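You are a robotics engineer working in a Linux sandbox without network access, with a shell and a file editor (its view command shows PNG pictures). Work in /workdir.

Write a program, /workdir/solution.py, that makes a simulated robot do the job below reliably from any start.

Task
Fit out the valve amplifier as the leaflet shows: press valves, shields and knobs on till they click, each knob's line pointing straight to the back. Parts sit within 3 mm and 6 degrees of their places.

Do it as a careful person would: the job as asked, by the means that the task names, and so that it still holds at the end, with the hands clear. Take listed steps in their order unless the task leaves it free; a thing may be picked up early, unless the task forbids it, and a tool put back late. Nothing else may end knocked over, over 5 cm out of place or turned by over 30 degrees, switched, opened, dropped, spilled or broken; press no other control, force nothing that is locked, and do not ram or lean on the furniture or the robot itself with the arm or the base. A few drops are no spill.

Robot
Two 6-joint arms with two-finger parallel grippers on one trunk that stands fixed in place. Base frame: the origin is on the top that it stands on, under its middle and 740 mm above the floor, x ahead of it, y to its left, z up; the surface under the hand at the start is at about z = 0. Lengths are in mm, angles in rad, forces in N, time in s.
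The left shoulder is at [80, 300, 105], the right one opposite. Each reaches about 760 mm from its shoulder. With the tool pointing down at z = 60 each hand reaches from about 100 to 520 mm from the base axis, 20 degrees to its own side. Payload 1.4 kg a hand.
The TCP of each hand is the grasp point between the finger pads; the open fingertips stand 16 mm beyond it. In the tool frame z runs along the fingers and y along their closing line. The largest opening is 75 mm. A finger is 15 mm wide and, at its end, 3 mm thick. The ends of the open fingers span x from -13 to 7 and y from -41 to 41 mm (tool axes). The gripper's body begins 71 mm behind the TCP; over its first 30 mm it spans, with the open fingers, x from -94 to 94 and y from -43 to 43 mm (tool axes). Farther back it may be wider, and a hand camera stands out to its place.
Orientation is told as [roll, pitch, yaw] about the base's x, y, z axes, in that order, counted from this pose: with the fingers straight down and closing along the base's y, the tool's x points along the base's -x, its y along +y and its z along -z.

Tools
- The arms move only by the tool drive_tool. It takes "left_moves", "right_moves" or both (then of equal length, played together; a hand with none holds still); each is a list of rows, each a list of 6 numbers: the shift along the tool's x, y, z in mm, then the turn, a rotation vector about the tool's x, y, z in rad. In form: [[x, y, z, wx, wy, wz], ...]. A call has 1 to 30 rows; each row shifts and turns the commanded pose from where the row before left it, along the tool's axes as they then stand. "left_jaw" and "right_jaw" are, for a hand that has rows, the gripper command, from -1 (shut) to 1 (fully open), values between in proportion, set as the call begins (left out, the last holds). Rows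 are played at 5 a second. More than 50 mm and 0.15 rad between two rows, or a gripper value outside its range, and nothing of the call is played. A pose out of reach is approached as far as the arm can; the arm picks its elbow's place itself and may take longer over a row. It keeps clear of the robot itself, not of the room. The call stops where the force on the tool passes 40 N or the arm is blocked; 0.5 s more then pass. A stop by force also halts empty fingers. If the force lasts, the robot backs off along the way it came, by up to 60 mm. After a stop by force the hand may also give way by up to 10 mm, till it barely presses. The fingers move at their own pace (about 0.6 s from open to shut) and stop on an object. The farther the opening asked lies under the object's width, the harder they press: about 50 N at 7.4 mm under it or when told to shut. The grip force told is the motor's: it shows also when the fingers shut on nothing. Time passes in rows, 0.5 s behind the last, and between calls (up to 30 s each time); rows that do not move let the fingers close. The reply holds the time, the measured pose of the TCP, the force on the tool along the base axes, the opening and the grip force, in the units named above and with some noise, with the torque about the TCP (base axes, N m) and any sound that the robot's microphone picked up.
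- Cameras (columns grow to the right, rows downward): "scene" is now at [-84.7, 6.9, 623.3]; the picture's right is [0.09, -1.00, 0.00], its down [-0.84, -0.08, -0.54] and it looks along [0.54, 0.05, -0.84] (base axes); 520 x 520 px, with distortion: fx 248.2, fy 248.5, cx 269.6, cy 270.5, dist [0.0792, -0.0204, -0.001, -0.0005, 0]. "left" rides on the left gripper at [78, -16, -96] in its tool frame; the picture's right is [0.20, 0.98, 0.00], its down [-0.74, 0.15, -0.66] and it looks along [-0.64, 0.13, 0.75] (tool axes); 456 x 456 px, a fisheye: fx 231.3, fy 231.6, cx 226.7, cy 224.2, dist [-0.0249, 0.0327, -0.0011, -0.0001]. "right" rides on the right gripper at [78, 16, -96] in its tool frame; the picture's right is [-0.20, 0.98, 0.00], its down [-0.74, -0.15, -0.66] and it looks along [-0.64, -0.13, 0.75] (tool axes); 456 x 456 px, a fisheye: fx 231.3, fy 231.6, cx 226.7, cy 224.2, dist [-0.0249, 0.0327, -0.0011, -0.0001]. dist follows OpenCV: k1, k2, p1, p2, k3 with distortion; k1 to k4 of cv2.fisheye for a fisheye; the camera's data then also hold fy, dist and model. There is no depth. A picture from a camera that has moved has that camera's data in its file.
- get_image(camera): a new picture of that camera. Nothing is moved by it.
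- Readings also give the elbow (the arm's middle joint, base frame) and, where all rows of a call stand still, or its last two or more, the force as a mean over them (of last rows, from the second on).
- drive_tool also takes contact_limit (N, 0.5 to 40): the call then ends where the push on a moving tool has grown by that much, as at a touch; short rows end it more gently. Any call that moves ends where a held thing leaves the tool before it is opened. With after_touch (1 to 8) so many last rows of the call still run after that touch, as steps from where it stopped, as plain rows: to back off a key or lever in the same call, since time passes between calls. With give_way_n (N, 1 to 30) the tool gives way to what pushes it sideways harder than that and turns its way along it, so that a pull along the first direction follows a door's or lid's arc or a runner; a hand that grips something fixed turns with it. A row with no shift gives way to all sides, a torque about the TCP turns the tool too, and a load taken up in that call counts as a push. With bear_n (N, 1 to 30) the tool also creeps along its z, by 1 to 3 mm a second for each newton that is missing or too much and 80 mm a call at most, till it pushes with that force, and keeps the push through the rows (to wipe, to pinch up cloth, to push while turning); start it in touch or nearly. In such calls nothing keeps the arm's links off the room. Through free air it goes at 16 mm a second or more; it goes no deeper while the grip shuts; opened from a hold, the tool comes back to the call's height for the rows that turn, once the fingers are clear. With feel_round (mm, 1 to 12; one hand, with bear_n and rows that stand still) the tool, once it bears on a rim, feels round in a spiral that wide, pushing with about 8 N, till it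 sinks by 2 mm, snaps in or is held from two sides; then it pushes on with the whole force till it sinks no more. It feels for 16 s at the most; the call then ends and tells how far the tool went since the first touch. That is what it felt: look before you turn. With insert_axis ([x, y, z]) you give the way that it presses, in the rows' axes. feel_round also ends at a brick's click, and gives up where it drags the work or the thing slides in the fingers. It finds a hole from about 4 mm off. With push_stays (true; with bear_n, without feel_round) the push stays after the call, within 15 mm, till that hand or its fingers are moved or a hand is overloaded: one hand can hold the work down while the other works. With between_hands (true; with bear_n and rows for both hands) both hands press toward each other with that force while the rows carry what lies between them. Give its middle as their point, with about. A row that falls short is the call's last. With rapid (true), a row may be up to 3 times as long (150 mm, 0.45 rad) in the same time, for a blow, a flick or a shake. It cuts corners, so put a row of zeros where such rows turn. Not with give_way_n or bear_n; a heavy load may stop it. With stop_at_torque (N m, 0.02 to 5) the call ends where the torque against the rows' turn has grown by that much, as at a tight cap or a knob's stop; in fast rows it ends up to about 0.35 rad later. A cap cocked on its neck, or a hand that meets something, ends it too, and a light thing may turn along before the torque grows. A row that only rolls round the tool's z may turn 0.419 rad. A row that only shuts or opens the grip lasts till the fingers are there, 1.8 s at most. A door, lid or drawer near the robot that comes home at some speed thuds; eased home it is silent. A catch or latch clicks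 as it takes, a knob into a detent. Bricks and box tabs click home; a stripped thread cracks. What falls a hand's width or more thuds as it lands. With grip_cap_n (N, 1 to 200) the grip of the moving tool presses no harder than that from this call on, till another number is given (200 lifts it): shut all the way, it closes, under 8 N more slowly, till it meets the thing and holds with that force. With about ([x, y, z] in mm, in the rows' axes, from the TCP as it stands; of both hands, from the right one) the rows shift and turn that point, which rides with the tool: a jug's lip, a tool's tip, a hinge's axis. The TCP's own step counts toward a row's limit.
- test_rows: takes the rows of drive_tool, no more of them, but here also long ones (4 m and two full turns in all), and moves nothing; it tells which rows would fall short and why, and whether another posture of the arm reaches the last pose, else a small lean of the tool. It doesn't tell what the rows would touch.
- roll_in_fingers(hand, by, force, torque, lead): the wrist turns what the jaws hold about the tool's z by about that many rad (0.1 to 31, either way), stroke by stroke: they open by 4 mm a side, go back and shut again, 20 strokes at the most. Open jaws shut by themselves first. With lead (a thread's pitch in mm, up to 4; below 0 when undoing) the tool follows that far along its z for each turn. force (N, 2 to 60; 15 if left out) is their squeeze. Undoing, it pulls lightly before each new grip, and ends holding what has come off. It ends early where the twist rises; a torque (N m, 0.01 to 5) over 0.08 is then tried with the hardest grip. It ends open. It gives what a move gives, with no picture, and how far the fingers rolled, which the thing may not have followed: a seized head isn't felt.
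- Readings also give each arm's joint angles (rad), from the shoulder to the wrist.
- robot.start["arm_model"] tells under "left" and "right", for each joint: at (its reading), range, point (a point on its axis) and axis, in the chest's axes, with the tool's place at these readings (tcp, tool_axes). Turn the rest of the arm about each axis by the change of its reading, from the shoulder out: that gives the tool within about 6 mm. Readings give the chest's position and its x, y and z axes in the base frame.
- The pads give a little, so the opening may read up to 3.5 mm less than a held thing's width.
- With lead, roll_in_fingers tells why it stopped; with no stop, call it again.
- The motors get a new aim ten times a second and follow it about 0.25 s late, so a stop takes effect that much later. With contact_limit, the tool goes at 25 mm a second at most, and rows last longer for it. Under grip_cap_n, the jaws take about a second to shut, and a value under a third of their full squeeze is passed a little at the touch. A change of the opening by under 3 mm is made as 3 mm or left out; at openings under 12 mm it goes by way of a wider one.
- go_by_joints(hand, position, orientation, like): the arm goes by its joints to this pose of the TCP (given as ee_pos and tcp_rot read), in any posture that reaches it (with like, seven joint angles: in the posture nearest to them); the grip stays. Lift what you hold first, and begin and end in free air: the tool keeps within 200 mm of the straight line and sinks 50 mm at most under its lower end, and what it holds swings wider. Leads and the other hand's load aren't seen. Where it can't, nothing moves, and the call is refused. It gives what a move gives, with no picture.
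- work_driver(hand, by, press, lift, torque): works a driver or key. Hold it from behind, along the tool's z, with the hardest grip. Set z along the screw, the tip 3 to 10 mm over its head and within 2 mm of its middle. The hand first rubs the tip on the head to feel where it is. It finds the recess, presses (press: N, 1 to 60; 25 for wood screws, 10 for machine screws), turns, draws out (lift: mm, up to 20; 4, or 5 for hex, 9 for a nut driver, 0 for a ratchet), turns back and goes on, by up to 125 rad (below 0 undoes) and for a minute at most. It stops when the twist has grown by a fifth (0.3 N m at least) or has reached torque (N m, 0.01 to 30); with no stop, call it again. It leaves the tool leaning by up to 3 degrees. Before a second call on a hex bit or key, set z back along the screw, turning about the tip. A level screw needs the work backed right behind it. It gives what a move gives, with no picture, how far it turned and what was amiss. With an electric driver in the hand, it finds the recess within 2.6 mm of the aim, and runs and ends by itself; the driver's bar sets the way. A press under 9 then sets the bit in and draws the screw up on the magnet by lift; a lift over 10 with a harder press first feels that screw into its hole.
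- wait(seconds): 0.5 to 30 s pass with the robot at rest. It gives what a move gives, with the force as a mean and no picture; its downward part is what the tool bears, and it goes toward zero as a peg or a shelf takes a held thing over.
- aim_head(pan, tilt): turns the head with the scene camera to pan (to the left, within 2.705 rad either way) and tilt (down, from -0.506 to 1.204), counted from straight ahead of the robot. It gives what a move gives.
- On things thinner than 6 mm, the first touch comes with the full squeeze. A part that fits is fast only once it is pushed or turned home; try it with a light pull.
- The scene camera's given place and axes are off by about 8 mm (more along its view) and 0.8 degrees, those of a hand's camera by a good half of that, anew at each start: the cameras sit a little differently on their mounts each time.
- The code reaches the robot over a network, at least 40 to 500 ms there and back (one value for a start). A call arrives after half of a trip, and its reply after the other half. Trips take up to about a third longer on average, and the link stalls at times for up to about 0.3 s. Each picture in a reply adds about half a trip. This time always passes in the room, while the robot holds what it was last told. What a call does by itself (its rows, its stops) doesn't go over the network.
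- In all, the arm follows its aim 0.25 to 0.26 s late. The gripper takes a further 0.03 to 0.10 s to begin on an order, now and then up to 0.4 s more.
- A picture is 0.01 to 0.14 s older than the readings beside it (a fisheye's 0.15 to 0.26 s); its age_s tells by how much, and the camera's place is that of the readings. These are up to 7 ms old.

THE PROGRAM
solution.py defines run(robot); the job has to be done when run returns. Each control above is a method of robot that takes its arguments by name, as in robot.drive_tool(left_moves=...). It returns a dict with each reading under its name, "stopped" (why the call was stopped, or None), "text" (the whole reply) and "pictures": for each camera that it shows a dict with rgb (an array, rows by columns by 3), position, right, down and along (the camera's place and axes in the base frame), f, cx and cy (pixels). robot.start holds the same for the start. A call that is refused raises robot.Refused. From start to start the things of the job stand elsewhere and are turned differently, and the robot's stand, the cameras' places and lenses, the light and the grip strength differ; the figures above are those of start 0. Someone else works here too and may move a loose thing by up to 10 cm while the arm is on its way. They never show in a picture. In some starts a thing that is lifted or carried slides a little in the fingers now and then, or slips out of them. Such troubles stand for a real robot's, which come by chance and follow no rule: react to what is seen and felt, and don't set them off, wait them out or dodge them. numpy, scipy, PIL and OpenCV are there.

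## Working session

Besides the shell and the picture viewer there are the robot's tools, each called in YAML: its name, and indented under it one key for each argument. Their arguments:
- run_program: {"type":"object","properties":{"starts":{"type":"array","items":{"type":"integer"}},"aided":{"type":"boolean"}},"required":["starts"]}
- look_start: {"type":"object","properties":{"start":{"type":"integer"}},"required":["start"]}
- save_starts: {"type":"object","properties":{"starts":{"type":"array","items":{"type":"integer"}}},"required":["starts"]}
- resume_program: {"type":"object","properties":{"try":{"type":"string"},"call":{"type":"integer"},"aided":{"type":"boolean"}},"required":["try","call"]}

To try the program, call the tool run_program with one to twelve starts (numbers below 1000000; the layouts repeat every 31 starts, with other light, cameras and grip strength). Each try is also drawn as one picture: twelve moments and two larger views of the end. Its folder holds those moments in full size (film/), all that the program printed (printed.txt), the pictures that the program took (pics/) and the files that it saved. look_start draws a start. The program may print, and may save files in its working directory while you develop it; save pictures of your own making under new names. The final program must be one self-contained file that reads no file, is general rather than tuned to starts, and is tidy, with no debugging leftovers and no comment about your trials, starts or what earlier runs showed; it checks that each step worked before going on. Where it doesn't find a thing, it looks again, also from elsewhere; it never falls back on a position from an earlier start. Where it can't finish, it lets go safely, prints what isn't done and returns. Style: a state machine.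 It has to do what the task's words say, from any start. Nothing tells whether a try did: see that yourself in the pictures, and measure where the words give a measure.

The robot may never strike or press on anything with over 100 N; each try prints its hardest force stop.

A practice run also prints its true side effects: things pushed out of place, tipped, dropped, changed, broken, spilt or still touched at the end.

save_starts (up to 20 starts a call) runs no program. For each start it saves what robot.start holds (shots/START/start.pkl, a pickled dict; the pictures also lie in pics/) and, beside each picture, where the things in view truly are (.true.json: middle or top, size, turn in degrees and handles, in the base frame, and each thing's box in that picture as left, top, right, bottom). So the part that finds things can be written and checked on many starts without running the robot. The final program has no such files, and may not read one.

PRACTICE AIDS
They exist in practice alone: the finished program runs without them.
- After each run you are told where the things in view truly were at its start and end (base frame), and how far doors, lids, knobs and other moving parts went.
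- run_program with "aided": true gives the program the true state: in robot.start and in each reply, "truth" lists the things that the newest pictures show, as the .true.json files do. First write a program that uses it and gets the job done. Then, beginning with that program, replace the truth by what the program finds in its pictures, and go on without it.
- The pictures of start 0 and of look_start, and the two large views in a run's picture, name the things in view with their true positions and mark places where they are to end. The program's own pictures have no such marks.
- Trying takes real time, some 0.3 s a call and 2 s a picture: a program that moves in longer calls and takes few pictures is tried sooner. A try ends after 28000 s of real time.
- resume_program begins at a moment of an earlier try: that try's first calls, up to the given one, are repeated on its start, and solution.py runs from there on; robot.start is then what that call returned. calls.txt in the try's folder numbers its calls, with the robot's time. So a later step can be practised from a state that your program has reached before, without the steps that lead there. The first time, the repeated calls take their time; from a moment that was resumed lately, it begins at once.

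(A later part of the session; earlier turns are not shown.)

```bash
cd /workdir && cat src/f_sight.py src/f_table.py src/g_plan.py
```

```text
# ---------------------------------------------------------------- seeing parts
# A small convolutional network looks at cuts of a picture, scaled to PIXEL mm. It answers to parts that stand about
# upright in the cut: each cell of 4 by 4 pixels tells which kind of part it lies on, where that part's foot and top
# are, and how unsure it is of these four numbers.

PIXEL = 0.8
BLOCK = [(288, 32), (32, 32)]
LAYERS = [(108, 16), (64, 32), *BLOCK, (128, 32), *BLOCK * 5, (32, 14)]
DILATIONS = ((1, 1), (2, 2), (4, 1), (2, 1))


def neighbours(x, step=(1, 1)):
    (height, width, _), (down, across) = x.shape, step
    x = np.pad(x, ((down, down), (across, across), (0, 0)))
    return np.concatenate([x[i * down:, j * across:][:height, :width] for i in range(3) for j in range(3)], -1)


def halved(x):
    return np.concatenate([x[i::2, j::2] for i in (0, 1) for j in (0, 1)], -1)


def network(x, weights):
    layers = iter(weights)

    def dense(x):
        matrix = next(layers)
        return (x.reshape(-1, x.shape[-1]) @ matrix[1:] + matrix[0]).reshape(*x.shape[:2], -1)

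    def residual(x, step=(1, 1)):
        return x + dense(np.maximum(dense(neighbours(x, step)), 0))

    fine = residual(dense(halved(np.maximum(dense(neighbours(halved(x))), 0))))
    coarse = dense(halved(np.maximum(fine, 0)))
    for step in DILATIONS:
        coarse = residual(coarse, step)
    return dense(np.maximum(residual(fine + coarse.repeat(2, 0).repeat(2, 1)), 0))


def cell_grid(shape, step, pad=0):
    rows, columns = ((np.arange(-pad, size // step + pad) + 0.5) * step - size / 2 for size in shape)
    return PIXEL * np.stack(np.meshgrid(columns, rows), -1)


class Cut:
    """What the network makes of a view round a target. Places in a cut are in mm, on a plane through the target."""

    def __init__(self, view, target, up, shape, mirrors=(1,)):
        along = unit(target - view.eye)
        right = unit(np.cross(along, up))
        self.view, self.target, self.axes = view, target, np.column_stack([right, np.cross(along, right), along])
        pixels = view.project(self.points(cell_grid(shape, 8, 1))).astype(np.float32)
        pixels = cv2.resize(pixels, None, fx=8, fy=8)[8:-8, 8:-8]
        image = np.log(cv2.remap(view.rgb, pixels, None, cv2.INTER_LINEAR) + np.float32(10)) - view.level
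        y = np.concatenate([network(image[:, ::m], WEIGHTS)[:, ::m] * np.where(np.isin(range(14), (6, 8)), m, 1)
                            for m in mirrors]).reshape(-1, 14)
        odds = np.exp(y[:, :6] - y[:, :6].max(1, keepdims=True))
        odds = (odds / odds.sum(1, keepdims=True))[:, 1:]
        kept, cells = odds.sum(1) > 0.1, np.tile(cell_grid(shape, 4).reshape(-1, 1, 2), (len(mirrors), 1, 1))
        self.odds = odds[kept] / len(mirrors)
        self.votes = cells[kept] + 8 * PIXEL * y[kept, 6:10].reshape(-1, 2, 2)
        self.variances = np.square(PIXEL * np.exp(y[kept, 10:].clip(-2, 4))).reshape(-1, 2, 2)

    def points(self, places):
        return self.target + places @ self.axes[:, :2].T

    def places(self, points):
        seen = (points - self.view.eye) @ self.axes
        return seen[..., :2] / seen[..., 2:] * norm(self.target - self.view.eye)

    def gather(self, kind, ends):
        """Where the cells that vote for about these ends put them, the variances, and how much of the part shows."""
        for reach in (11, 6, 3):
            miss = (np.square(self.votes - ends) / (reach ** 2 + 4 * self.variances)).sum((1, 2))
            share = self.odds[:, KINDS.index(kind)] * np.exp(-miss / 2)
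            weights = share[:, None, None] / self.variances
            total = weights.sum(0) + 1e-4
            ends = ends + (weights * (self.votes - ends)).sum(0) / total
        radius = 0.85 * kind.radius
        area = radius * (np.pi * radius + 2 * norm(ends[1] - ends[0]) * max(1 - 1.2 * kind.radius / kind.length, 0.5))
        return ends, 12 / total + 0.04, min(share.sum() * (4 * PIXEL) ** 2 / area, 1.0)

    def finds(self):
        """(share, kind, view, foot and top) of all that looks like a part."""
        for kind, odds in zip(KINDS, self.odds.T):
            votes, sureness = self.votes[odds > 0.4], 1 / self.variances[odds > 0.4].sum((1, 2))
            while len(votes) > 10:
                first = votes[sureness.argmax()]
                ends, _, share = self.gather(kind, first)
                if share > 0.3:
                    yield share, kind, self.view, self.points(ends)
                others = np.minimum(*(norm((votes - e).mean(1)) for e in (first, ends))) > kind.radius
                votes, sureness = votes[others], sureness[others]


class Sighting:
    """Where a view shows the ends of a part that is expected about there."""

    def __init__(self, view, part):
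        self.cut = Cut(view, part.centre, part.axis, (144, 80), (1, -1))
        self.ends, variances, self.share = self.cut.gather(part.kind, self.cut.places(part.ends))
        covariance = np.diag(variances.ravel() / min(2 * self.share + 1e-3, 1) ** 2) + view.doubt ** 2 * np.tile(np.eye(2), (2, 2))
        self.whiten = np.linalg.inv(np.linalg.cholesky(covariance))

    def misfit(self, ends):
        return self.whiten @ (self.cut.places(ends) - self.ends).ravel()


def shows(view, point, farthest=380):
    return 50 < norm(point - view.eye) < farthest and view.inside(view.project(point), 8)


def refined(part, views, frame, spread, rounds=3):
    """The part as the views show it, free to turn and shift in a frame by about spread; and each view's support."""
    local, x, spread = inv(frame) @ part.T, np.zeros(6), np.multiply(spread, [DEG] * 3 + [1] * 3)
    views, support = [view for view in views if shows(view, part.centre)], np.zeros(0)
    for _ in range(rounds if views else 0):
        sightings = [Sighting(view, part) for view in views]

        def misfit(x):
            ends = Part(part.kind, nudged(frame, x * spread) @ local).ends
            return np.concatenate([x] + [sighting.misfit(ends) for sighting in sightings])

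        best = least_squares(misfit, x, loss='soft_l1', f_scale=2, ftol=1e-3)
        x, part = best.x, Part(part.kind, nudged(frame, best.x * spread) @ local)
        support = np.array([s.share for s in sightings]) / (1 + (norm(best.fun[6:].reshape(-1, 4)) / 6) ** 2)
    return part, support


def line_angle(view, knob):
    """How far a knob's line is turned from the knob's x, how dark it shows, and how squarely its top is seen."""
    grey, radii = np.log(view.rgb.mean(2, dtype=np.float32) + 10), np.arange(2.5, 8.1, 0.25)
    angle, facing = 0.0, unit(view.eye - knob.ends[1]) @ knob.axis
    for turns, shifts, flanks in ((np.arange(-180, 180, 5), np.arange(-1.5, 1.6, 0.5), np.min),
                                  (np.arange(-20, 20.1, 0.5), np.arange(-1.6, 1.7, 0.1), np.mean)):
        x, y = np.broadcast_arrays(radii, shifts[:, None, None] + np.array([-1.7, 1.7, -0.35, 0.35])[:, None])
        local = np.stack([x - 5.5, y, np.full_like(x, KNOB.length)], -1)
        axes = turn(2, angle + turns * DEG)
        local = np.einsum('tij,sfrj->tsfri', axes, local) + 5.5 * axes[:, None, None, None, :, 0]
        seen = sample(grey, view.project(apply(knob.T, local)), cv2.INTER_CUBIC)
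        darkness = (flanks(seen[:, :, :2], 2) - seen[:, :, 2:].mean(2)).mean(-1).max(1)
        angle += turns[darkness.argmax()] * DEG
    return wrap(angle), darkness.max(), facing


# ---------------------------------------------------------------- what is on the table

BOARD, BOARD_HALF = 9.0, np.array([80, 95])
COLLARS = [(np.array([x, y, BOARD]), radius) for x, radius in ((42, 15), (-28, 11)) for y in (-62, 0, 62)]
TILES = level_grid((-165, -440), (165, 440), 110, 0.0).reshape(-1, 3)
# Where parts that haven't been found yet may be.
UNSEEN = [block([-200, -480, 0], [200, 450, 64]), block([-85, 195, 0], [85, 395, 100]), block([-97, -171, 0], [96, 171, 95])]


def locate_board(views, side):
    """The pose of the wooden board on one side of the amplifier, or None."""
    def outline(x, y):
        outside = np.maximum(np.abs(x) - BOARD_HALF[0], np.abs(y) - BOARD_HALF[1])
        return np.sign(-outside) * (np.abs(outside) < 10)

    grid, total, weights = level_grid((-150, 295 * side - 160), (150, 295 * side + 160), 2.0, BOARD), 0, 1e-9
    for view in views:
        pixels = view.project(grid)
        r, g, b = np.moveaxis(np.log(sample(view.rgb, pixels) + np.float32(4)), -1, 0)
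        weight = view.inside(pixels) * (g > view.level - 0.6) * (r - g < 0.65) * unit(view.eye - grid)[..., 2] ** 8
        total, weights = total + weight * (r - g), weights + weight
    score, T = best_outline(total / weights, grid, outline, BOARD_HALF + 26, np.arange(-12, 12.1, 1))
    return T if score > 0.15 else None


def crossings(kind, finds):
    """Parts of a kind where the finds of two views cross, those that most views agree on first."""
    shares, views, ends = zip(*[find[:1] + find[2:] for find in finds if find[1] is kind])
    eyes = np.array([view.eye for view in views])[:, None]
    rays = unit(np.array(ends) - eyes)
    i, j = np.nonzero(np.triu(norm(eyes - eyes[:, 0]) > 30))
    normal = np.cross(rays[i], rays[j])
    p, q = (eyes[a] + rays[a] * ((np.cross(eyes[j] - eyes[i], rays[b]) * normal).sum(-1) / (norm(normal) ** 2 + 1e-9))[..., None]
            for a, b in ((i, j), (j, i)))
    ends = (p + q) / 2
    ends = ends[(norm(p - q).max(1) < 7) & (np.abs(norm(ends[:, 1] - ends[:, 0]) - kind.length) < 5 + 0.15 * kind.length)
                & (ends[..., 2].min(1) > -12) & (ends[..., 2].min(1) < DECK + 60)]
    agreement = (norm(np.cross(ends[:, None] - eyes, rays)).max(2) < 6) * np.array(shares)
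    votes = sum(agreement[:, [other is view for other in views]].max(1) for view in set(views))
    return [Part(kind, np.eye(4)).placed((foot + top) / 2, unit(top - foot)) for foot, top in ends[np.argsort(-votes)]]


class Table:
    """What is known of the things round the amplifier."""

    def __init__(self, world):
        self.fixed = AMPLIFIER + LEADS + [LEAFLET, Rod(*apply(inv(world), [[-15, 0, 0], [-85, 0, 620]]), 70)]
        self.boards, self.loose, self.fitted = {}, [], []

    def solids(self, but=None):
        solids = self.fixed + [part.solid() for part in self.loose + self.fitted if part is not but]
        for side, T in self.boards.items():
            solids.append(Box(T @ pose(p=BOARD / 2 * EZ), [*BOARD_HALF, BOARD / 2]))
            solids += [Rod(*apply(T, [at, at + 12 * EZ]), radius) for at, radius in COLLARS if side > 0]
        return solids

    def ground(self, point):
        if (np.abs(point[:2]) < [96, 171]).all():
            return DECK
        return BOARD * any((np.abs(apply(inv(T), point)[:2]) < BOARD_HALF).all() for T in self.boards.values())

    def lacking(self, kind):
        return sum(seat.kind is kind for seat in SEATS) - sum(part.kind is kind for part in self.loose + self.fitted)

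    def settled(self, part, views):
        """The part as the views show it, and their support; one that is nearly upright or level rests just so."""
        part, support = refined(part, views, pose(p=part.centre), (25, 25, 25, 10, 10, 10), 4)
        kind, floor = part.kind, self.ground(part.centre)
        if part.tilt < 13 * DEG:
            axis, height = EZ, floor + kind.length / 2
        elif abs(part.axis[2]) < 0.1 and kind is not KNOB:
            axis, height = unit(part.axis * [1, 1, 0]), floor + kind.radius
        else:
            return part, support
        if floor < DECK and abs(part.centre[2] - height) < 7:
            part = part.placed([*part.centre[:2], height], axis)
            return refined(part, views, pose(p=part.centre), (0.05, 0.05, 10, 5, 5, 0.05), 1)
        return part, support

    def any_way_up(self, part, views):
        """Like settled, but a part that isn't upright is also tried end for end, and a knob upright."""
        ways = [self.settled(part, views)]
        part = ways[0][0]
        if part.tilt > 40 * DEG:
            ways.append(self.settled(Part(part.kind, part.T @ pose(turn(0, np.pi), part.kind.length * EZ)), views))
        if part.kind is KNOB and part.tilt > 1 * DEG:
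            ways.append(self.settled(part.placed(part.centre, EZ), views))
        return max(ways, key=lambda way: way[1].sum())

    def finds_in(self, view):
        for tile in TILES:
            target = tile + (self.ground(tile) + 25) * EZ
            if shows(view, target, 310):
                for up in frame_along(unit(target - view.eye), EZ) @ turn(2, np.arange(0, 360, 30) * DEG) @ EX:
                    yield from Cut(view, target, up, (192, 192)).finds()

    def find_parts(self, finds, views):
        """Adds those of the parts that are still lacking which several of the views agree on."""
        found = []
        for kind in [kind for kind in KINDS if self.lacking(kind) and any(find[1] is kind for find in finds)]:
            tried = [part.centre for part in self.loose + self.fitted if part.kind is kind]
            enough = len(tried) + self.lacking(kind) + 3
            for guess in crossings(kind, finds):
                if len(tried) < enough and all(norm(guess.centre - centre) > 1.5 * kind.radius for centre in tried):
                    tried.append(guess.centre)
                    near = sorted((v for v in views if shows(v, guess.centre)), key=lambda v: norm(v.eye - guess.centre))[:6]
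                    part, support = self.any_way_up(guess, near)
                    if np.sort(support)[:-1].sum() > 0.4 and -5 < part.centre[2] - self.ground(part.centre) < 65:
                        found.append((support.sum() / (len(support) + 3), part))
        for _, part in sorted(found, key=lambda pair: -pair[0]):
            if self.lacking(part.kind) and all(other.solid().distance(part.centre) > 3 for other in self.loose + self.fitted
                                               if (other.kind, part.kind) != (PREAMP, SHIELD)):
                self.loose.append(part)


# ---------------------------------------------------------------- planning

BACK_OFF = 48.0
HARDEST_PUSH = 34.0
COST_OF_REGRASP = 9.0


def backed(T, distance=BACK_OFF):
    return T @ pose(p=-distance * EZ)


def room_at(space, tool, lift):
    """For tool poses (n, 4, 4): about the least room in mm, up to 9, while the hand comes, goes and lifts."""
    arm, least = space.arm, np.zeros(len(tool))
    left = np.flatnonzero(tool[:, 2, 2] < 0)
    left = left[joint_margin(solve_joints(inv(arm.cal.base) @ tool[left])) > 0]
    least[left] = 9
    for T in (tool, backed(tool), backed(tool, 20), moved(tool, lift * EZ), moved(tool, lift / 2 * EZ)):
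        if len(left):
            q = arm.readings_for(T[left])
            hand, room = space.gaps(q)
            hand = (hand + 3 * (space.hand[:, 3] < 3.2)).min(1)
            least[left] = np.min([least[left], 100 * (joint_margin(q) - 0.04), hand, room], 0)
            left = left[least[left] > 0]
    return least


class Plan:
    """An arm takes a part with a grasp (the tool in the part's frame) to a goal, its seat or a resting place."""

    def __init__(self, cost, arm, part, grasp, goal, goal_grasp, opening):
        self.cost, self.arm, self.part, self.grasp, self.opening = cost, arm, part, grasp, opening
        self.goal, self.goal_tool = goal, goal.T @ goal_grasp

    @property
    def seat(self):
        return self.goal if self.goal in SEATS else None


class Planner:
    """Plans for one part, with the fingers opened by play more than its width; surroundings(arm) lists the obstacles."""

    def __init__(self, arms, surroundings, part, play, rng):
        self.arms, self.part, self.kind, self.rng = arms, part, part.kind, rng
        self.grasps, self.opening, self.tables = SPINS @ self.kind.grasps[:, None], self.kind.width + play, {}
        self.spaces = {arm: Space(arm, surroundings(arm), self.opening) for arm in arms}

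    def costs(self, arm, place, grasps):
        """What it costs to hold the part at a place with each of the grasps: for lack of room, and of strength at a seat."""
        tool, seated = (place.T @ grasps).reshape(-1, 4, 4), place in SEATS
        room = room_at(self.spaces[arm], tool, self.kind.lift if seated else 24)
        costs = np.where(room > 0, 14 / (room.clip(0) + 1), np.inf)
        if seated and (room > 0).any():
            q, foot = arm.readings_for(tool[room > 0]), place.ends[0]
            limit, least = arm.push_limit(q, foot), self.kind.snap if self.part.stands_at(place) else self.kind.trial
            leads = np.abs(arm.push_lead(q, foot, self.kind.snap)[:, 3:]).clip(max=0.25)
            costs[room > 0] += np.where(limit < least, np.inf, COST_OF_REGRASP * (limit < self.kind.snap + 2)) \
                + 8 * leads.sum(1) + 10 * (0.3 - joint_margin(q)).clip(0)
        return costs.reshape(grasps.shape[:-2])

    def table(self, arm, place, wanted):
        """Costs by grasp and by spin about the part's axis; infinite for grasps that aren't wanted."""
        if (arm, place) not in self.tables:
            self.tables[arm, place] = np.full(self.grasps.shape[:2], np.nan)
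        table = self.tables[arm, place]
        new = wanted & np.isnan(table[:, 0])
        table[new] = self.costs(arm, place, self.grasps[new])
        return np.where(wanted[:, None], table, np.inf)

    def leg(self, arm, part, goal):
        """The best plan with one grasp at both places. The spin is kept for a knob's seat and for a part that is there."""
        seated = goal in SEATS
        start = self.table(arm, part, self.kind.fitting | (not seated))
        end = self.table(arm, goal, np.isfinite(start).any(1))
        keyed = seated and (self.kind is KNOB or part.stands_at(goal))
        total = start + (end if keyed else end.min(1, keepdims=True)) + self.kind.costs[:, None]
        grasp, spin = np.unravel_index(total.argmin(), total.shape)
        return Plan(total[grasp, spin] + norm(part.centre - arm.cal.base[:3, 3]) / 100, arm, part, self.grasps[grasp, spin],
                    goal, self.grasps[grasp, spin if keyed else end[grasp].argmin()], self.opening)

    def direct(self, seats, part=None):
        """The best plan to one of the seats, of which the first are preferred."""
        plans = [(self.leg(arm, part or self.part, seat), k) for k, seat in enumerate(seats) for arm in self.arms]
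        return min(plans, key=lambda pair: pair[0].cost + 2 * pair[1])[0]

    def resting_places(self, arm, count):
        """Free places on the table, with the part upright if it can stand, else lying."""
        kind, rng, obstacles = self.kind, self.rng, self.spaces[arm].obstacles
        tilts = [90] if kind not in (SHIELD, KNOB) else [0, 0, 0, 90] if kind is SHIELD else [0, 0, 30, 30, 90]
        for _ in range(40 * count):
            spot = arm.cal.base[:3, 3] * [1, 1, 0] + turn(2, rng.uniform(-1.6, 1.6)) @ [rng.uniform(150, 430), 0, 0]
            tilt = rng.choice(tilts) * DEG
            place = Part(kind, pose(turn(2, rng.uniform(-np.pi, np.pi)) @ turn(1, tilt), spot + kind.radius * np.sin(tilt) * EZ))
            if np.abs(place.ends[:, 1]).max() < 385 and place.ends[:, 0].max() < 195 and \
                    gaps(place.ends * [1, 1, 0] + 45 * EZ, 0, obstacles, 60).min() > 35 and \
                    all(o.distance(place.ends).min() > kind.radius + 16 for o in obstacles):
                yield place
                count -= 1
                if not count:
                    return

    def by_way_of_rest(self, seats, count, enough):
        """The first leg of the best way over a resting place, with the cost of the whole way; or None."""
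        best = None
        usable = [arm for arm in self.arms if np.isfinite(self.table(arm, self.part, self.kind.fitting | True)).any()]
        for arm in usable:
            for place in self.resting_places(arm, count):
                first = self.leg(arm, self.part, place)
                if first.cost + 5 < (best.cost if best else np.inf):
                    onward = self.direct(seats, place).cost if seats else 0
                    first.cost += min(onward, 60 + 10 * place.tilt + norm(place.centre) / 50) - 5
                    best = min(first, best or first, key=lambda plan: plan.cost)
                    if best.cost < enough:
                        return best
        return best

    def onward(self, plan, grasp, goals):
        """The plan anew for the part as it is now held, to the first of the goals that it can be brought to; or None."""
        for goal in goals:
            grasps = (SPINS[:1] if self.kind is KNOB and goal in SEATS else SPINS) @ grasp
            likeness = ((goal.T @ grasps)[:, :3, :3] * plan.goal_tool[:3, :3]).sum((1, 2))
            costs = self.costs(plan.arm, goal, grasps) + 6 * np.sqrt((3 - likeness).clip(0))
            if np.isfinite(costs).any():
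                return Plan(costs.min(), plan.arm, plan.part, grasp, goal, grasps[costs.argmin()], plan.opening)
        return None


def viewpoints(arm, obstacles, target, rng, distance, steepness, avoid=(), count=6000):
    """Joint angles and camera places from which an arm sees a target, ahead of its fingers and unhidden."""
    up = rng.uniform(steepness, 1, count)
    towards = (turn(2, rng.uniform(-np.pi, np.pi, count)) @ np.stack([np.sqrt(1 - up ** 2), 0 * up, up], 1)[..., None])[..., 0]
    eyes = target + towards * rng.uniform(*distance, (count, 1))
    axes = frame_along(-towards, rng.normal(size=(count, 3)))
    axes = axes @ turn(1, rng.uniform(-0.25, 0.25, count)) @ turn(0, -rng.uniform(0.3, 0.6, count))
    tool = pose(axes, eyes) @ inv(arm.cal.mount)
    kept = np.flatnonzero(joint_margin(solve_joints(inv(arm.cal.base) @ tool)) > 0.12)[:600]
    if not len(kept):
        return np.zeros((0, 6)), np.zeros((0, 3))
    q, eyes = arm.readings_for(tool[kept]), eyes[kept]
    clear = (Space(arm, [*obstacles, *avoid]).clearances(q).min(1) > 22) & unhidden(eyes, target, obstacles)
    return q[clear], eyes[clear]


def unhidden(eyes, targets, obstacles, nearest=0.14):
    return gaps(targets + (eyes - targets) * np.geomspace(nearest, 0.95, 20)[:, None, None], 0, obstacles).min(0) > 1
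```

```bash
cd /workdir && cat src/h_job.py
```

```text
# ---------------------------------------------------------------- the job

SEARCH = [np.zeros(3)] * 2 + [turn(2, k * 2.4) @ EX * (1.1 + 0.1 * k) for k in range(12)]
GRIP = 50
MOST_TRIES = 10


class Job:
    """The state machine: each state is a method that does one step, checks it, and gives the next state."""

    def __init__(self, robot):
        self.robot, self.rng = robot, np.random.default_rng(0)
        self.arms, self.table, self.tries = [], None, dict.fromkeys(SEATS, 0)
        self.seats, self.part, self.plan, self.watcher = [], None, None, None
        self.held, self.reaching, self.line_read = None, False, False
        self.last_seen, self.misses, self.mishaps, self.reviews = np.zeros(3), 0, 0, 0

    def run(self):
        state, setbacks = self.start, 0
        while state and setbacks < 80:
            try:
                state = state()
            except (Setback, self.robot.Refused) as setback:
                print(f'Setback in {state.__name__}: {setback}')
                state, setbacks = self.recover, setbacks + 1
        self.finish()

    # -------- moving and looking

    def other(self, arm):
        return self.arms[arm is self.arms[0]]

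    def obstacles(self, arm, but=None):
        return self.table.solids(but) + self.other(arm).solids()

    def go(self, arm, q, avoid=(), **options):
        load = self.held.balls() if self.held and arm is self.plan.arm else None
        space = Space(arm, [*self.obstacles(arm), *avoid], options.get('opening'), load)
        for _ in range(4):
            way = space.route(arm.q, q, self.rng)
            if way is not None and arm.can_follow(way):
                return arm.follow(way, **options)
        raise NoWay(f'there is no clear way for the {arm.name} arm')

    def park(self, *arms, avoid=()):
        for arm in arms:
            if travel(arm.q - arm.rest) > 25:
                self.go(arm, arm.rest, avoid, still=0)
            if arm.opening < 70:
                arm.grip(75)

    def views_of(self, target, count, but=None, distance=(130, 200), steepness=0.4, avoid=(), earlier=()):
        """Pictures of a target, from directions that differ as much as they can from each other and from earlier ones."""
        views = []
        for arm in sorted(self.arms, key=lambda arm: norm(arm.cal.base[:3, 3] - target)):
            if len(views) < count:
                self.park(self.other(arm), avoid=avoid)
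                q, eyes = viewpoints(arm, self.obstacles(arm, but), target, self.rng, distance, steepness, avoid)
                towards, left = unit(eyes - target), np.ones(len(q), bool)
                while len(views) < count and left.any() and (~left).sum() < count + 4:
                    variety = np.min([left * 0.9] + [norm(towards - unit(v.eye - target)) for v in (*earlier, *views)], 0)
                    best = np.where(left, variety + 0.3 * towards[:, 2] - travel(q - arm.q) / 2500, -np.inf).argmax()
                    left[best] = False
                    with suppress(NoWay):
                        self.go(arm, q[best], avoid)
                        views.append(arm.look())
        return views

    def watching_places(self):
        """Joint angles from which the free arm's camera sees the held part over its seat, the best first."""
        plan, arm, watcher = self.plan, self.plan.arm, self.other(self.plan.arm)
        kind, foot = self.held.kind, plan.seat.ends[0] + (self.held.kind.entry + 7) * EZ
        low = moved(self.goal_tool(), (kind.entry + 7) * EZ)
        hand = arm.solids(arm.readings_for(low))
        taken = [solid for T in (self.goal_tool(), backed(low)) for solid in arm.solids(arm.readings_for(T), plan.opening)]
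        q, eyes = viewpoints(watcher, self.table.solids(), foot, self.rng, (140, 280), 0.25, arm.solids() + taken, 16000)
        if not len(q):
            return q
        around = [solid for solid in self.table.solids() if solid.distance(foot) > 2] + hand
        shown = sum(share * unhidden(eyes, foot + height * kind.length * EZ, around, 0.06)
                    for height, share in ((0.05, 3), (0.3, 2), (0.6, 1), (0.9, 1)))
        lettering = sum(unhidden(eyes, np.array([x, y, DECK + 3]), around) for x, y, _, _ in PATCHES[::2])
        towards, own = unit(eyes - foot), unit(apply(low, arm.cal.mount[:3, 3]) - foot)
        worth = (shown + 0.5) * lettering.clip(max=9) * norm(np.cross(towards, own)) * \
            np.sqrt(norm(towards[:, :2]) * towards[:, 2].clip(max=0.55)) / (norm(eyes - foot) + 30)
        return q[np.argsort(-worth)]

    def post_watcher(self):
        watcher, self.watcher = self.other(self.plan.arm), None
        for q in self.watching_places()[:4]:
            with suppress(NoWay):
                self.go(watcher, q)
                self.watcher = watcher
                return

    def with_line(self, knob, views, most=np.pi):
        """A knob with its x along the line that the views show, and whether they do show it."""
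        readings = [(*line_angle(view, knob), view) for view in views if shows(view, knob.centre)]
        readings = [(facing / norm(view.eye - knob.centre), angle) for angle, darkness, facing, view in readings
                    if darkness > 0.2 and facing > 0.3 and abs(angle) < most]
        return Part(KNOB, knob.T @ pose(turn(2, max(readings, default=(0, 0))[1]))), bool(readings)

    def check_place(self):
        """The part is where the hand is going; small differences are taken over."""
        part, views = self.plan.part, [self.plan.arm.look()]
        seen, support = refined(part, views, pose(p=part.centre), (0.7, 0.7, 6, 6, 6, 1))
        if part.kind is KNOB:
            seen = self.with_line(seen, views)[0]
        if support.sum() < 0.15 or norm(seen.ends - part.ends).max() > 11 or seen.T[:3, 0] @ part.T[:3, 0] < np.cos(20 * DEG):
            raise Setback(f'the {part.kind.name} is not where it was')
        part.T = seen.T

    def holds(self):
        kind = self.plan.part.kind
        return kind.width - 6 < self.plan.arm.opening < 2 * kind.radius + 2

    def measure_held(self, watcher=None, pushing=False):
        """Finds anew how the part sits in the fingers; gives the part in the world."""
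        views = [self.plan.arm.look(pushing)] + ([watcher.look()] if watcher else [])
        if not self.holds():
            raise Setback(f'the {self.held.kind.name} has slipped from the fingers')
        held, tool = self.held, views[0].tool
        held = held.placed(held.centre * [1, 0, 1], unit(held.axis * [1, 0, 1]))
        views[0].doubt = 0.3
        part, _ = refined(Part(held.kind, tool @ held.T), views, tool, (1.2, 6, 1.2, 2.5, 0.7, 2.5))
        if part.kind is KNOB:
            part, self.line_read = self.with_line(part, views)
        self.held = Part(part.kind, inv(tool) @ part.T)
        return part

    def goal_tool(self):
        """The pose of the tool, near the planned one, that brings the part as it is now held to the goal."""
        goal, R = self.plan.goal, self.plan.goal_tool[:3, :3]
        if self.plan.seat and self.held.kind is KNOB:
            return goal.T @ inv(self.held.T)
        R = swing(R @ self.held.axis, goal.axis) @ R
        return pose(R, goal.ends[0] - R @ self.held.ends[0])

    def over_valve(self):
        """Whether the hand holds a shield that has begun to go down over its valve."""
        part = Part(self.held.kind, self.plan.arm.T @ self.held.T)
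        return part.kind is SHIELD and any(seat.kind is PREAMP and norm((part.ends[0] - seat.ends[0])[:2]) < 9 and
                                           part.ends[0, 2] < seat.ends[1, 2] - 12 for seat in self.table.fitted)

    def planner(self, part, play):
        return Planner(self.arms, lambda arm: self.table.solids(part) + self.other(arm).solids(self.other(arm).rest, 75),
                       part, play, self.rng)

    def let_go(self):
        arm = self.plan.arm
        arm.grip(self.plan.opening)
        self.held = None
        arm.follow(arm.line(backed(arm.T)), pace=12)
        self.reaching = False

    # -------- states

    def start(self):
        picture = self.robot.start['pictures']['scene']
        for pan, tilt in ((0, 1.0), (0.3, 0.9), (-0.3, 0.9), (0, 0.7)):
            world = locate_amplifier(View(picture, given_pose(picture)))
            if world is not None:
                self.table, self.arms = Table(world), [Arm(self.robot, name, world) for name in SIDE]
                return self.calibrate
            self.robot.aim_head(pan=pan, tilt=tilt)
            picture = self.robot.get_image(camera='scene')['pictures']['scene']
        return None

    def calibrate(self):
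        """Each arm looks at the print on the deck from a dozen postures that differ as much as they can."""
        for arm in self.arms:
            self.park(*self.arms, avoid=UNSEEN)
            q, _ = viewpoints(arm, self.obstacles(arm), np.array([-25, 0, DECK + 20]), self.rng, (180, 250), 0.55, UNSEEN)
            visited = [arm.q]
            while len(arm.cal.samples) < 12 and len(visited) < min(25, len(q)):
                visited.append(q[(norm(q[:, None] - visited).min(1) * (len(visited) > 1) - 0.15 * norm(q - arm.q)).argmax()])
                with suppress(NoWay):
                    self.go(arm, visited[-1], UNSEEN)
                    arm.look()
            if len(arm.cal.samples) < 12:
                raise Setback(f'the {arm.name} camera does not find the print')
        return self.survey

    def survey(self):
        """Looks at the table tile by tile: at all of it the first time, later from where a part went missing outwards."""
        table, first, views, finds = self.table, len(self.table.boards) < 2, [], []
        targets = np.array([tile + (table.ground(tile) + 30) * EZ for tile in TILES])
        seen, focus = np.zeros(len(TILES)), targets[-1] if first else self.last_seen
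        self.park(*self.arms)
        while seen.min() < 2 and (first or table.lacking(self.seats[0].kind)):
            k = np.where(seen < 2, norm(targets - focus), np.inf).argmin()
            for view in self.views_of(targets[k], int(2 - seen[k]), None, (170, 240), 0.65, UNSEEN, views):
                views.append(view)
                finds += table.finds_in(view)
                seen += (norm(targets - view.eye) < 280) & (unit(view.eye - targets)[:, 2] > 0.6) & \
                    view.inside(view.project(targets), 50) & unhidden(view.eye, targets, table.solids() + view.arm.solids()[-1:])
            seen[k] = 2
            if not first:
                table.find_parts(finds, views)
        if first:
            boards = {side: locate_board(views, side) for side in SIDE.values()}
            table.boards = {side: T for side, T in boards.items() if T is not None}
            if len(table.boards) < 2:
                raise Setback('the boards are not both in sight')
            table.find_parts(finds, views)
        return self.choose

    def open_seats(self):
        """The empty seats of the first step that isn't done; a shield needs its valve under it."""
        fitted = self.table.fitted
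        for step in STEPS:
            seats = [seat for seat in step if seat not in fitted and self.tries[seat] < MOST_TRIES and (
                seat.kind is not SHIELD or any(norm(part.ends[0] - seat.ends[0]) < 5 for part in fitted))]
            if seats:
                return seats
        return []

    def choose(self):
        self.plan, self.watcher, self.seats = None, None, self.open_seats()
        if not self.seats:
            return self.review
        parts = [part for part in self.table.loose if part.kind is self.seats[0].kind]
        if not parts:
            self.tries[self.seats[0]] += 3
            return self.survey
        self.part = min(parts, key=lambda part: 12 * part.tries + min(self.planner(part, 13).direct(self.seats).cost, 40)
                        - 100 * any(part.stands_at(seat) for seat in self.seats))
        self.part.tries += 1
        return self.inspect

    def inspect(self):
        """A close look at the chosen part from several sides."""
        part, table = self.part, self.table
        views = self.views_of(part.centre, 2 if part.tilt < 5 * DEG else 4, part)
        seen, support = table.any_way_up(part, views)
        if support.sum() < 0.35 * max(len(views), 2):
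            print(f'the {part.kind.name} is gone from its place')
            table.loose.remove(part)
            self.last_seen, self.tries[self.seats[0]] = part.centre, self.tries[self.seats[0]] + 1
            return self.survey
        part.T = (self.with_line(seen, views)[0] if part.kind is KNOB else Part(part.kind, np.eye(4)).placed(seen.centre, seen.axis)).T
        return self.make_plan

    def make_plan(self):
        seats = [seat for seat in self.seats if self.part.stands_at(seat)] or self.seats
        self.tries[seats[0]] += 1
        for play, count in ((13, 40), (7, 150)):
            planner = self.planner(self.part, play)
            plan = planner.direct(seats)
            if plan.cost > 22 and not self.part.stands_at(seats[0]) or plan.cost == np.inf:
                plan = min(plan, planner.by_way_of_rest(seats, count, 22) or plan, key=lambda plan: plan.cost)
            if plan.cost < np.inf:
                self.plan = plan
                return self.pick
        raise Setback(f'no grasp reaches the {self.part.kind.name}')

    def pick(self):
        plan, arm, part = self.plan, self.plan.arm, self.plan.part
        self.park(self.other(arm))
        self.go(arm, arm.readings_for(backed(part.T @ plan.grasp)), opening=plan.opening)
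        self.check_place()
        self.reaching = True
        arm.follow(arm.line(part.T @ plan.grasp), pace=12)
        self.check_place()
        if norm(arm.T[:3, 3] - (part.T @ plan.grasp)[:3, 3]) > 2:
            arm.follow(arm.line(part.T @ plan.grasp), pace=4)
        arm.aim(np.zeros(3), (part.T @ plan.grasp)[:3, 3], within=1.0, tries=3)
        arm.grip(0, GRIP)
        if not self.holds():
            raise Setback(f'the fingers closed to {arm.opening:.0f} mm on the {part.kind.name}')
        self.held, self.misses, self.mishaps = Part(part.kind, inv(arm.T) @ part.T), 0, 0
        self.table.loose.remove(part)
        if plan.seat and part.stands_at(plan.seat) and part.kind is not KNOB:
            self.post_watcher()
            self.measure_held(self.watcher)
            return self.align if part.kind is SHIELD else self.press
        return self.lift

    def lift(self):
        arm, part = self.plan.arm, self.measure_held()
        self.park(self.other(arm))
        clear = [seat.ends[0, 2] + part.kind.lift + 6 for seat in SEATS if part.stands_at(seat)]
        arm.follow(arm.line(moved(arm.T, (max(clear[0] - part.ends[0, 2], 2) if clear else 26) * EZ)), pace=8)
        self.measure_held()
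        return self.carry

    def carry(self):
        plan, arm = self.plan, self.plan.arm
        planner = Planner([arm], self.obstacles, plan.part, plan.opening - self.held.kind.width, self.rng)
        goals = [plan.goal] * (self.mishaps < 3) + list(planner.resting_places(arm, 60)) + [plan.part]
        self.plan = plan = planner.onward(plan, inv(self.held.T), goals) or plan
        self.go(arm, arm.readings_for(moved(self.goal_tool(), (plan.part.kind.lift + 12 if plan.seat else 24) * EZ)))
        if not plan.seat:
            return self.put_down
        self.misses = 0
        self.post_watcher()
        return self.align

    def align(self):
        """Brings the foot to where the shoulder alone lowers it into the mouth of the seat."""
        arm, kind = self.plan.arm, self.held.kind
        shift = kind.entry * EZ + SEARCH[self.misses]
        mouth = self.plan.seat.ends[0] + shift
        for attempt in range(8):
            self.measure_held(self.watcher)
            foot, goal = self.held.ends[0], self.goal_tool()
            hover = arm.raised(moved(goal, shift), foot, 7)
            offset, twist = apply(arm.T, foot) - mouth, norm(rotvec(hover[:3, :3] @ arm.T[:3, :3].T))
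            if twist > (10 if self.over_valve() else 25) * DEG or joint_margin(arm.readings_for(goal)) < 0.03:
                raise Setback(f'the {kind.name} has turned in the fingers')
            if offset[2] > kind.lift - kind.entry - 5 and (twist > 4 * DEG or norm(offset[:2]) > 5):
                arm.follow(arm.line(moved(goal, kind.lift * EZ)), pace=6)
                if kind is SHIELD and attempt < 3:
                    continue
            if twist > (1.5 + 0.25 * attempt) * DEG or not 3 < offset[2] < 12:
                arm.follow(arm.line(hover), pace=6)
            elif norm(arm.wrist_step(foot, mouth)[1]) < 0.45 + 0.07 * attempt:
                break
            arm.aim(foot, mouth)
        return self.press

    def press(self):
        """Tries lightly whether the part has found its way in, then pushes harder and harder till it clicks."""
        arm, seat, kind, foot = self.plan.arm, self.plan.seat, self.held.kind, self.held.ends[0]
        rim, goal, arm.clicked = seat.ends[0, 2] + kind.entry, self.goal_tool(), False
        limit = min(arm.push_limit(arm.readings_for(goal), seat.ends[0]), HARDEST_PUSH)
        arm.sink(foot, min(rim - (6 if kind is KNOB else 3), apply(arm.T, foot)[2] - 1))
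        if kind.trial:
            arm.push_till_click(goal, foot, (kind.trial / 2, min(kind.trial, limit)))
        if not arm.clicked and kind is not SHIELD and self.measure_held(self.watcher, True).ends[0, 2] > rim - 2:
            return self.retry
        if kind is KNOB:
            goal = self.goal_tool()
            arm.follow(arm.line(moved(goal, 2 * EZ)), pace=5)
        in_reach = limit > kind.snap - 3 and (self.line_read or kind is not KNOB)
        if in_reach or kind.trial:
            arm.push_till_click(goal, foot, np.linspace(kind.trial, limit, int((limit - kind.trial) / 3.5) + 2)[1:])
        if arm.clicked:
            return self.release
        return self.retry if in_reach else self.leave

    def retry(self):
        """Lifts the part for a try a little to the side; one that stays down at its seat is fast already."""
        arm, seat, kind = self.plan.arm, self.plan.seat, self.held.kind
        self.misses += 1
        arm.relax()
        arm.sink(self.held.ends[0], seat.ends[0, 2] + kind.entry + 7)
        if self.measure_held(self.watcher, True).ends[0, 2] < seat.ends[0, 2] + 2:
            return self.release
        if self.misses == len(SEARCH):
            raise Setback(f'the {kind.name} does not find its way in')
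        return self.align

    def release(self):
        arm, seat = self.plan.arm, self.plan.seat
        arm.relax()
        self.table.fitted.append(seat)
        self.let_go()
        self.verify(seat, [arm.look()] + ([self.watcher.look()] if self.watcher else []))
        return self.choose

    def leave(self):
        """This grasp can't press the part home; it stays standing in its seat, to be taken again from above."""
        self.plan.arm.relax()
        seat = self.plan.seat
        self.table.loose.append(Part(seat.kind, moved(seat.T, 5 * EZ)))
        self.let_go()
        return self.choose

    def put_down(self):
        arm = self.plan.arm
        self.measure_held()
        arm.follow(arm.line(moved(self.goal_tool(), -1.5 * EZ)), pace=6)
        self.table.loose.append(Part(self.held.kind, arm.T @ self.held.T))
        self.let_go()
        return self.choose

    def verify(self, seat, views):
        """Takes a part off the list of the fitted ones if the views show that it isn't home."""
        part, support = refined(seat, views, seat.T, (2, 2, 1, 1, 1, 5))
        if support.sum() > 0.9 and part.ends[0, 2] > seat.ends[0, 2] + 4:
            print(f'a {seat.kind.name} is not home')
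            self.table.fitted.remove(seat)
            self.table.loose.append(part)

    def review(self):
        self.reviews += 1
        views = [view for y in (70, -70) for view in self.views_of(np.array([-20, y, DECK + 30]), 2, None, (170, 230))]
        for seat in list(self.table.fitted):
            if seat.kind is not PREAMP:
                self.verify(seat, views)
        return self.choose if self.open_seats() and self.reviews < 3 else None

    def recover(self):
        """After a setback the hand comes clear, with the part if it still holds it."""
        if not self.table:
            return None
        if self.held:
            self.mishaps += 1
            self.plan.arm.relax()
            if self.holds() and self.mishaps < 5 and self.plan.seat not in self.table.fitted:
                return self.leave if self.plan.seat and self.over_valve() else self.lift
            self.last_seen = apply(self.plan.arm.T, self.held.centre)
        if self.reaching:
            self.reaching = False
            self.let_go()
        if any(len(arm.cal.samples) < 12 for arm in self.arms):
            return self.calibrate
        return self.choose if len(self.table.boards) == 2 else self.survey

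    def finish(self):
        with suppress(Setback, self.robot.Refused):
            if self.held:
                self.let_go()
            self.park(*self.arms)
        undone = [seat.kind.name for seat in SEATS if not self.table or seat not in self.table.fitted]
        print('Not fitted: ' + ', '.join(undone) if undone else 'All valves, shields and knobs are fitted.')


def run(robot):
    Job(robot).run()
```

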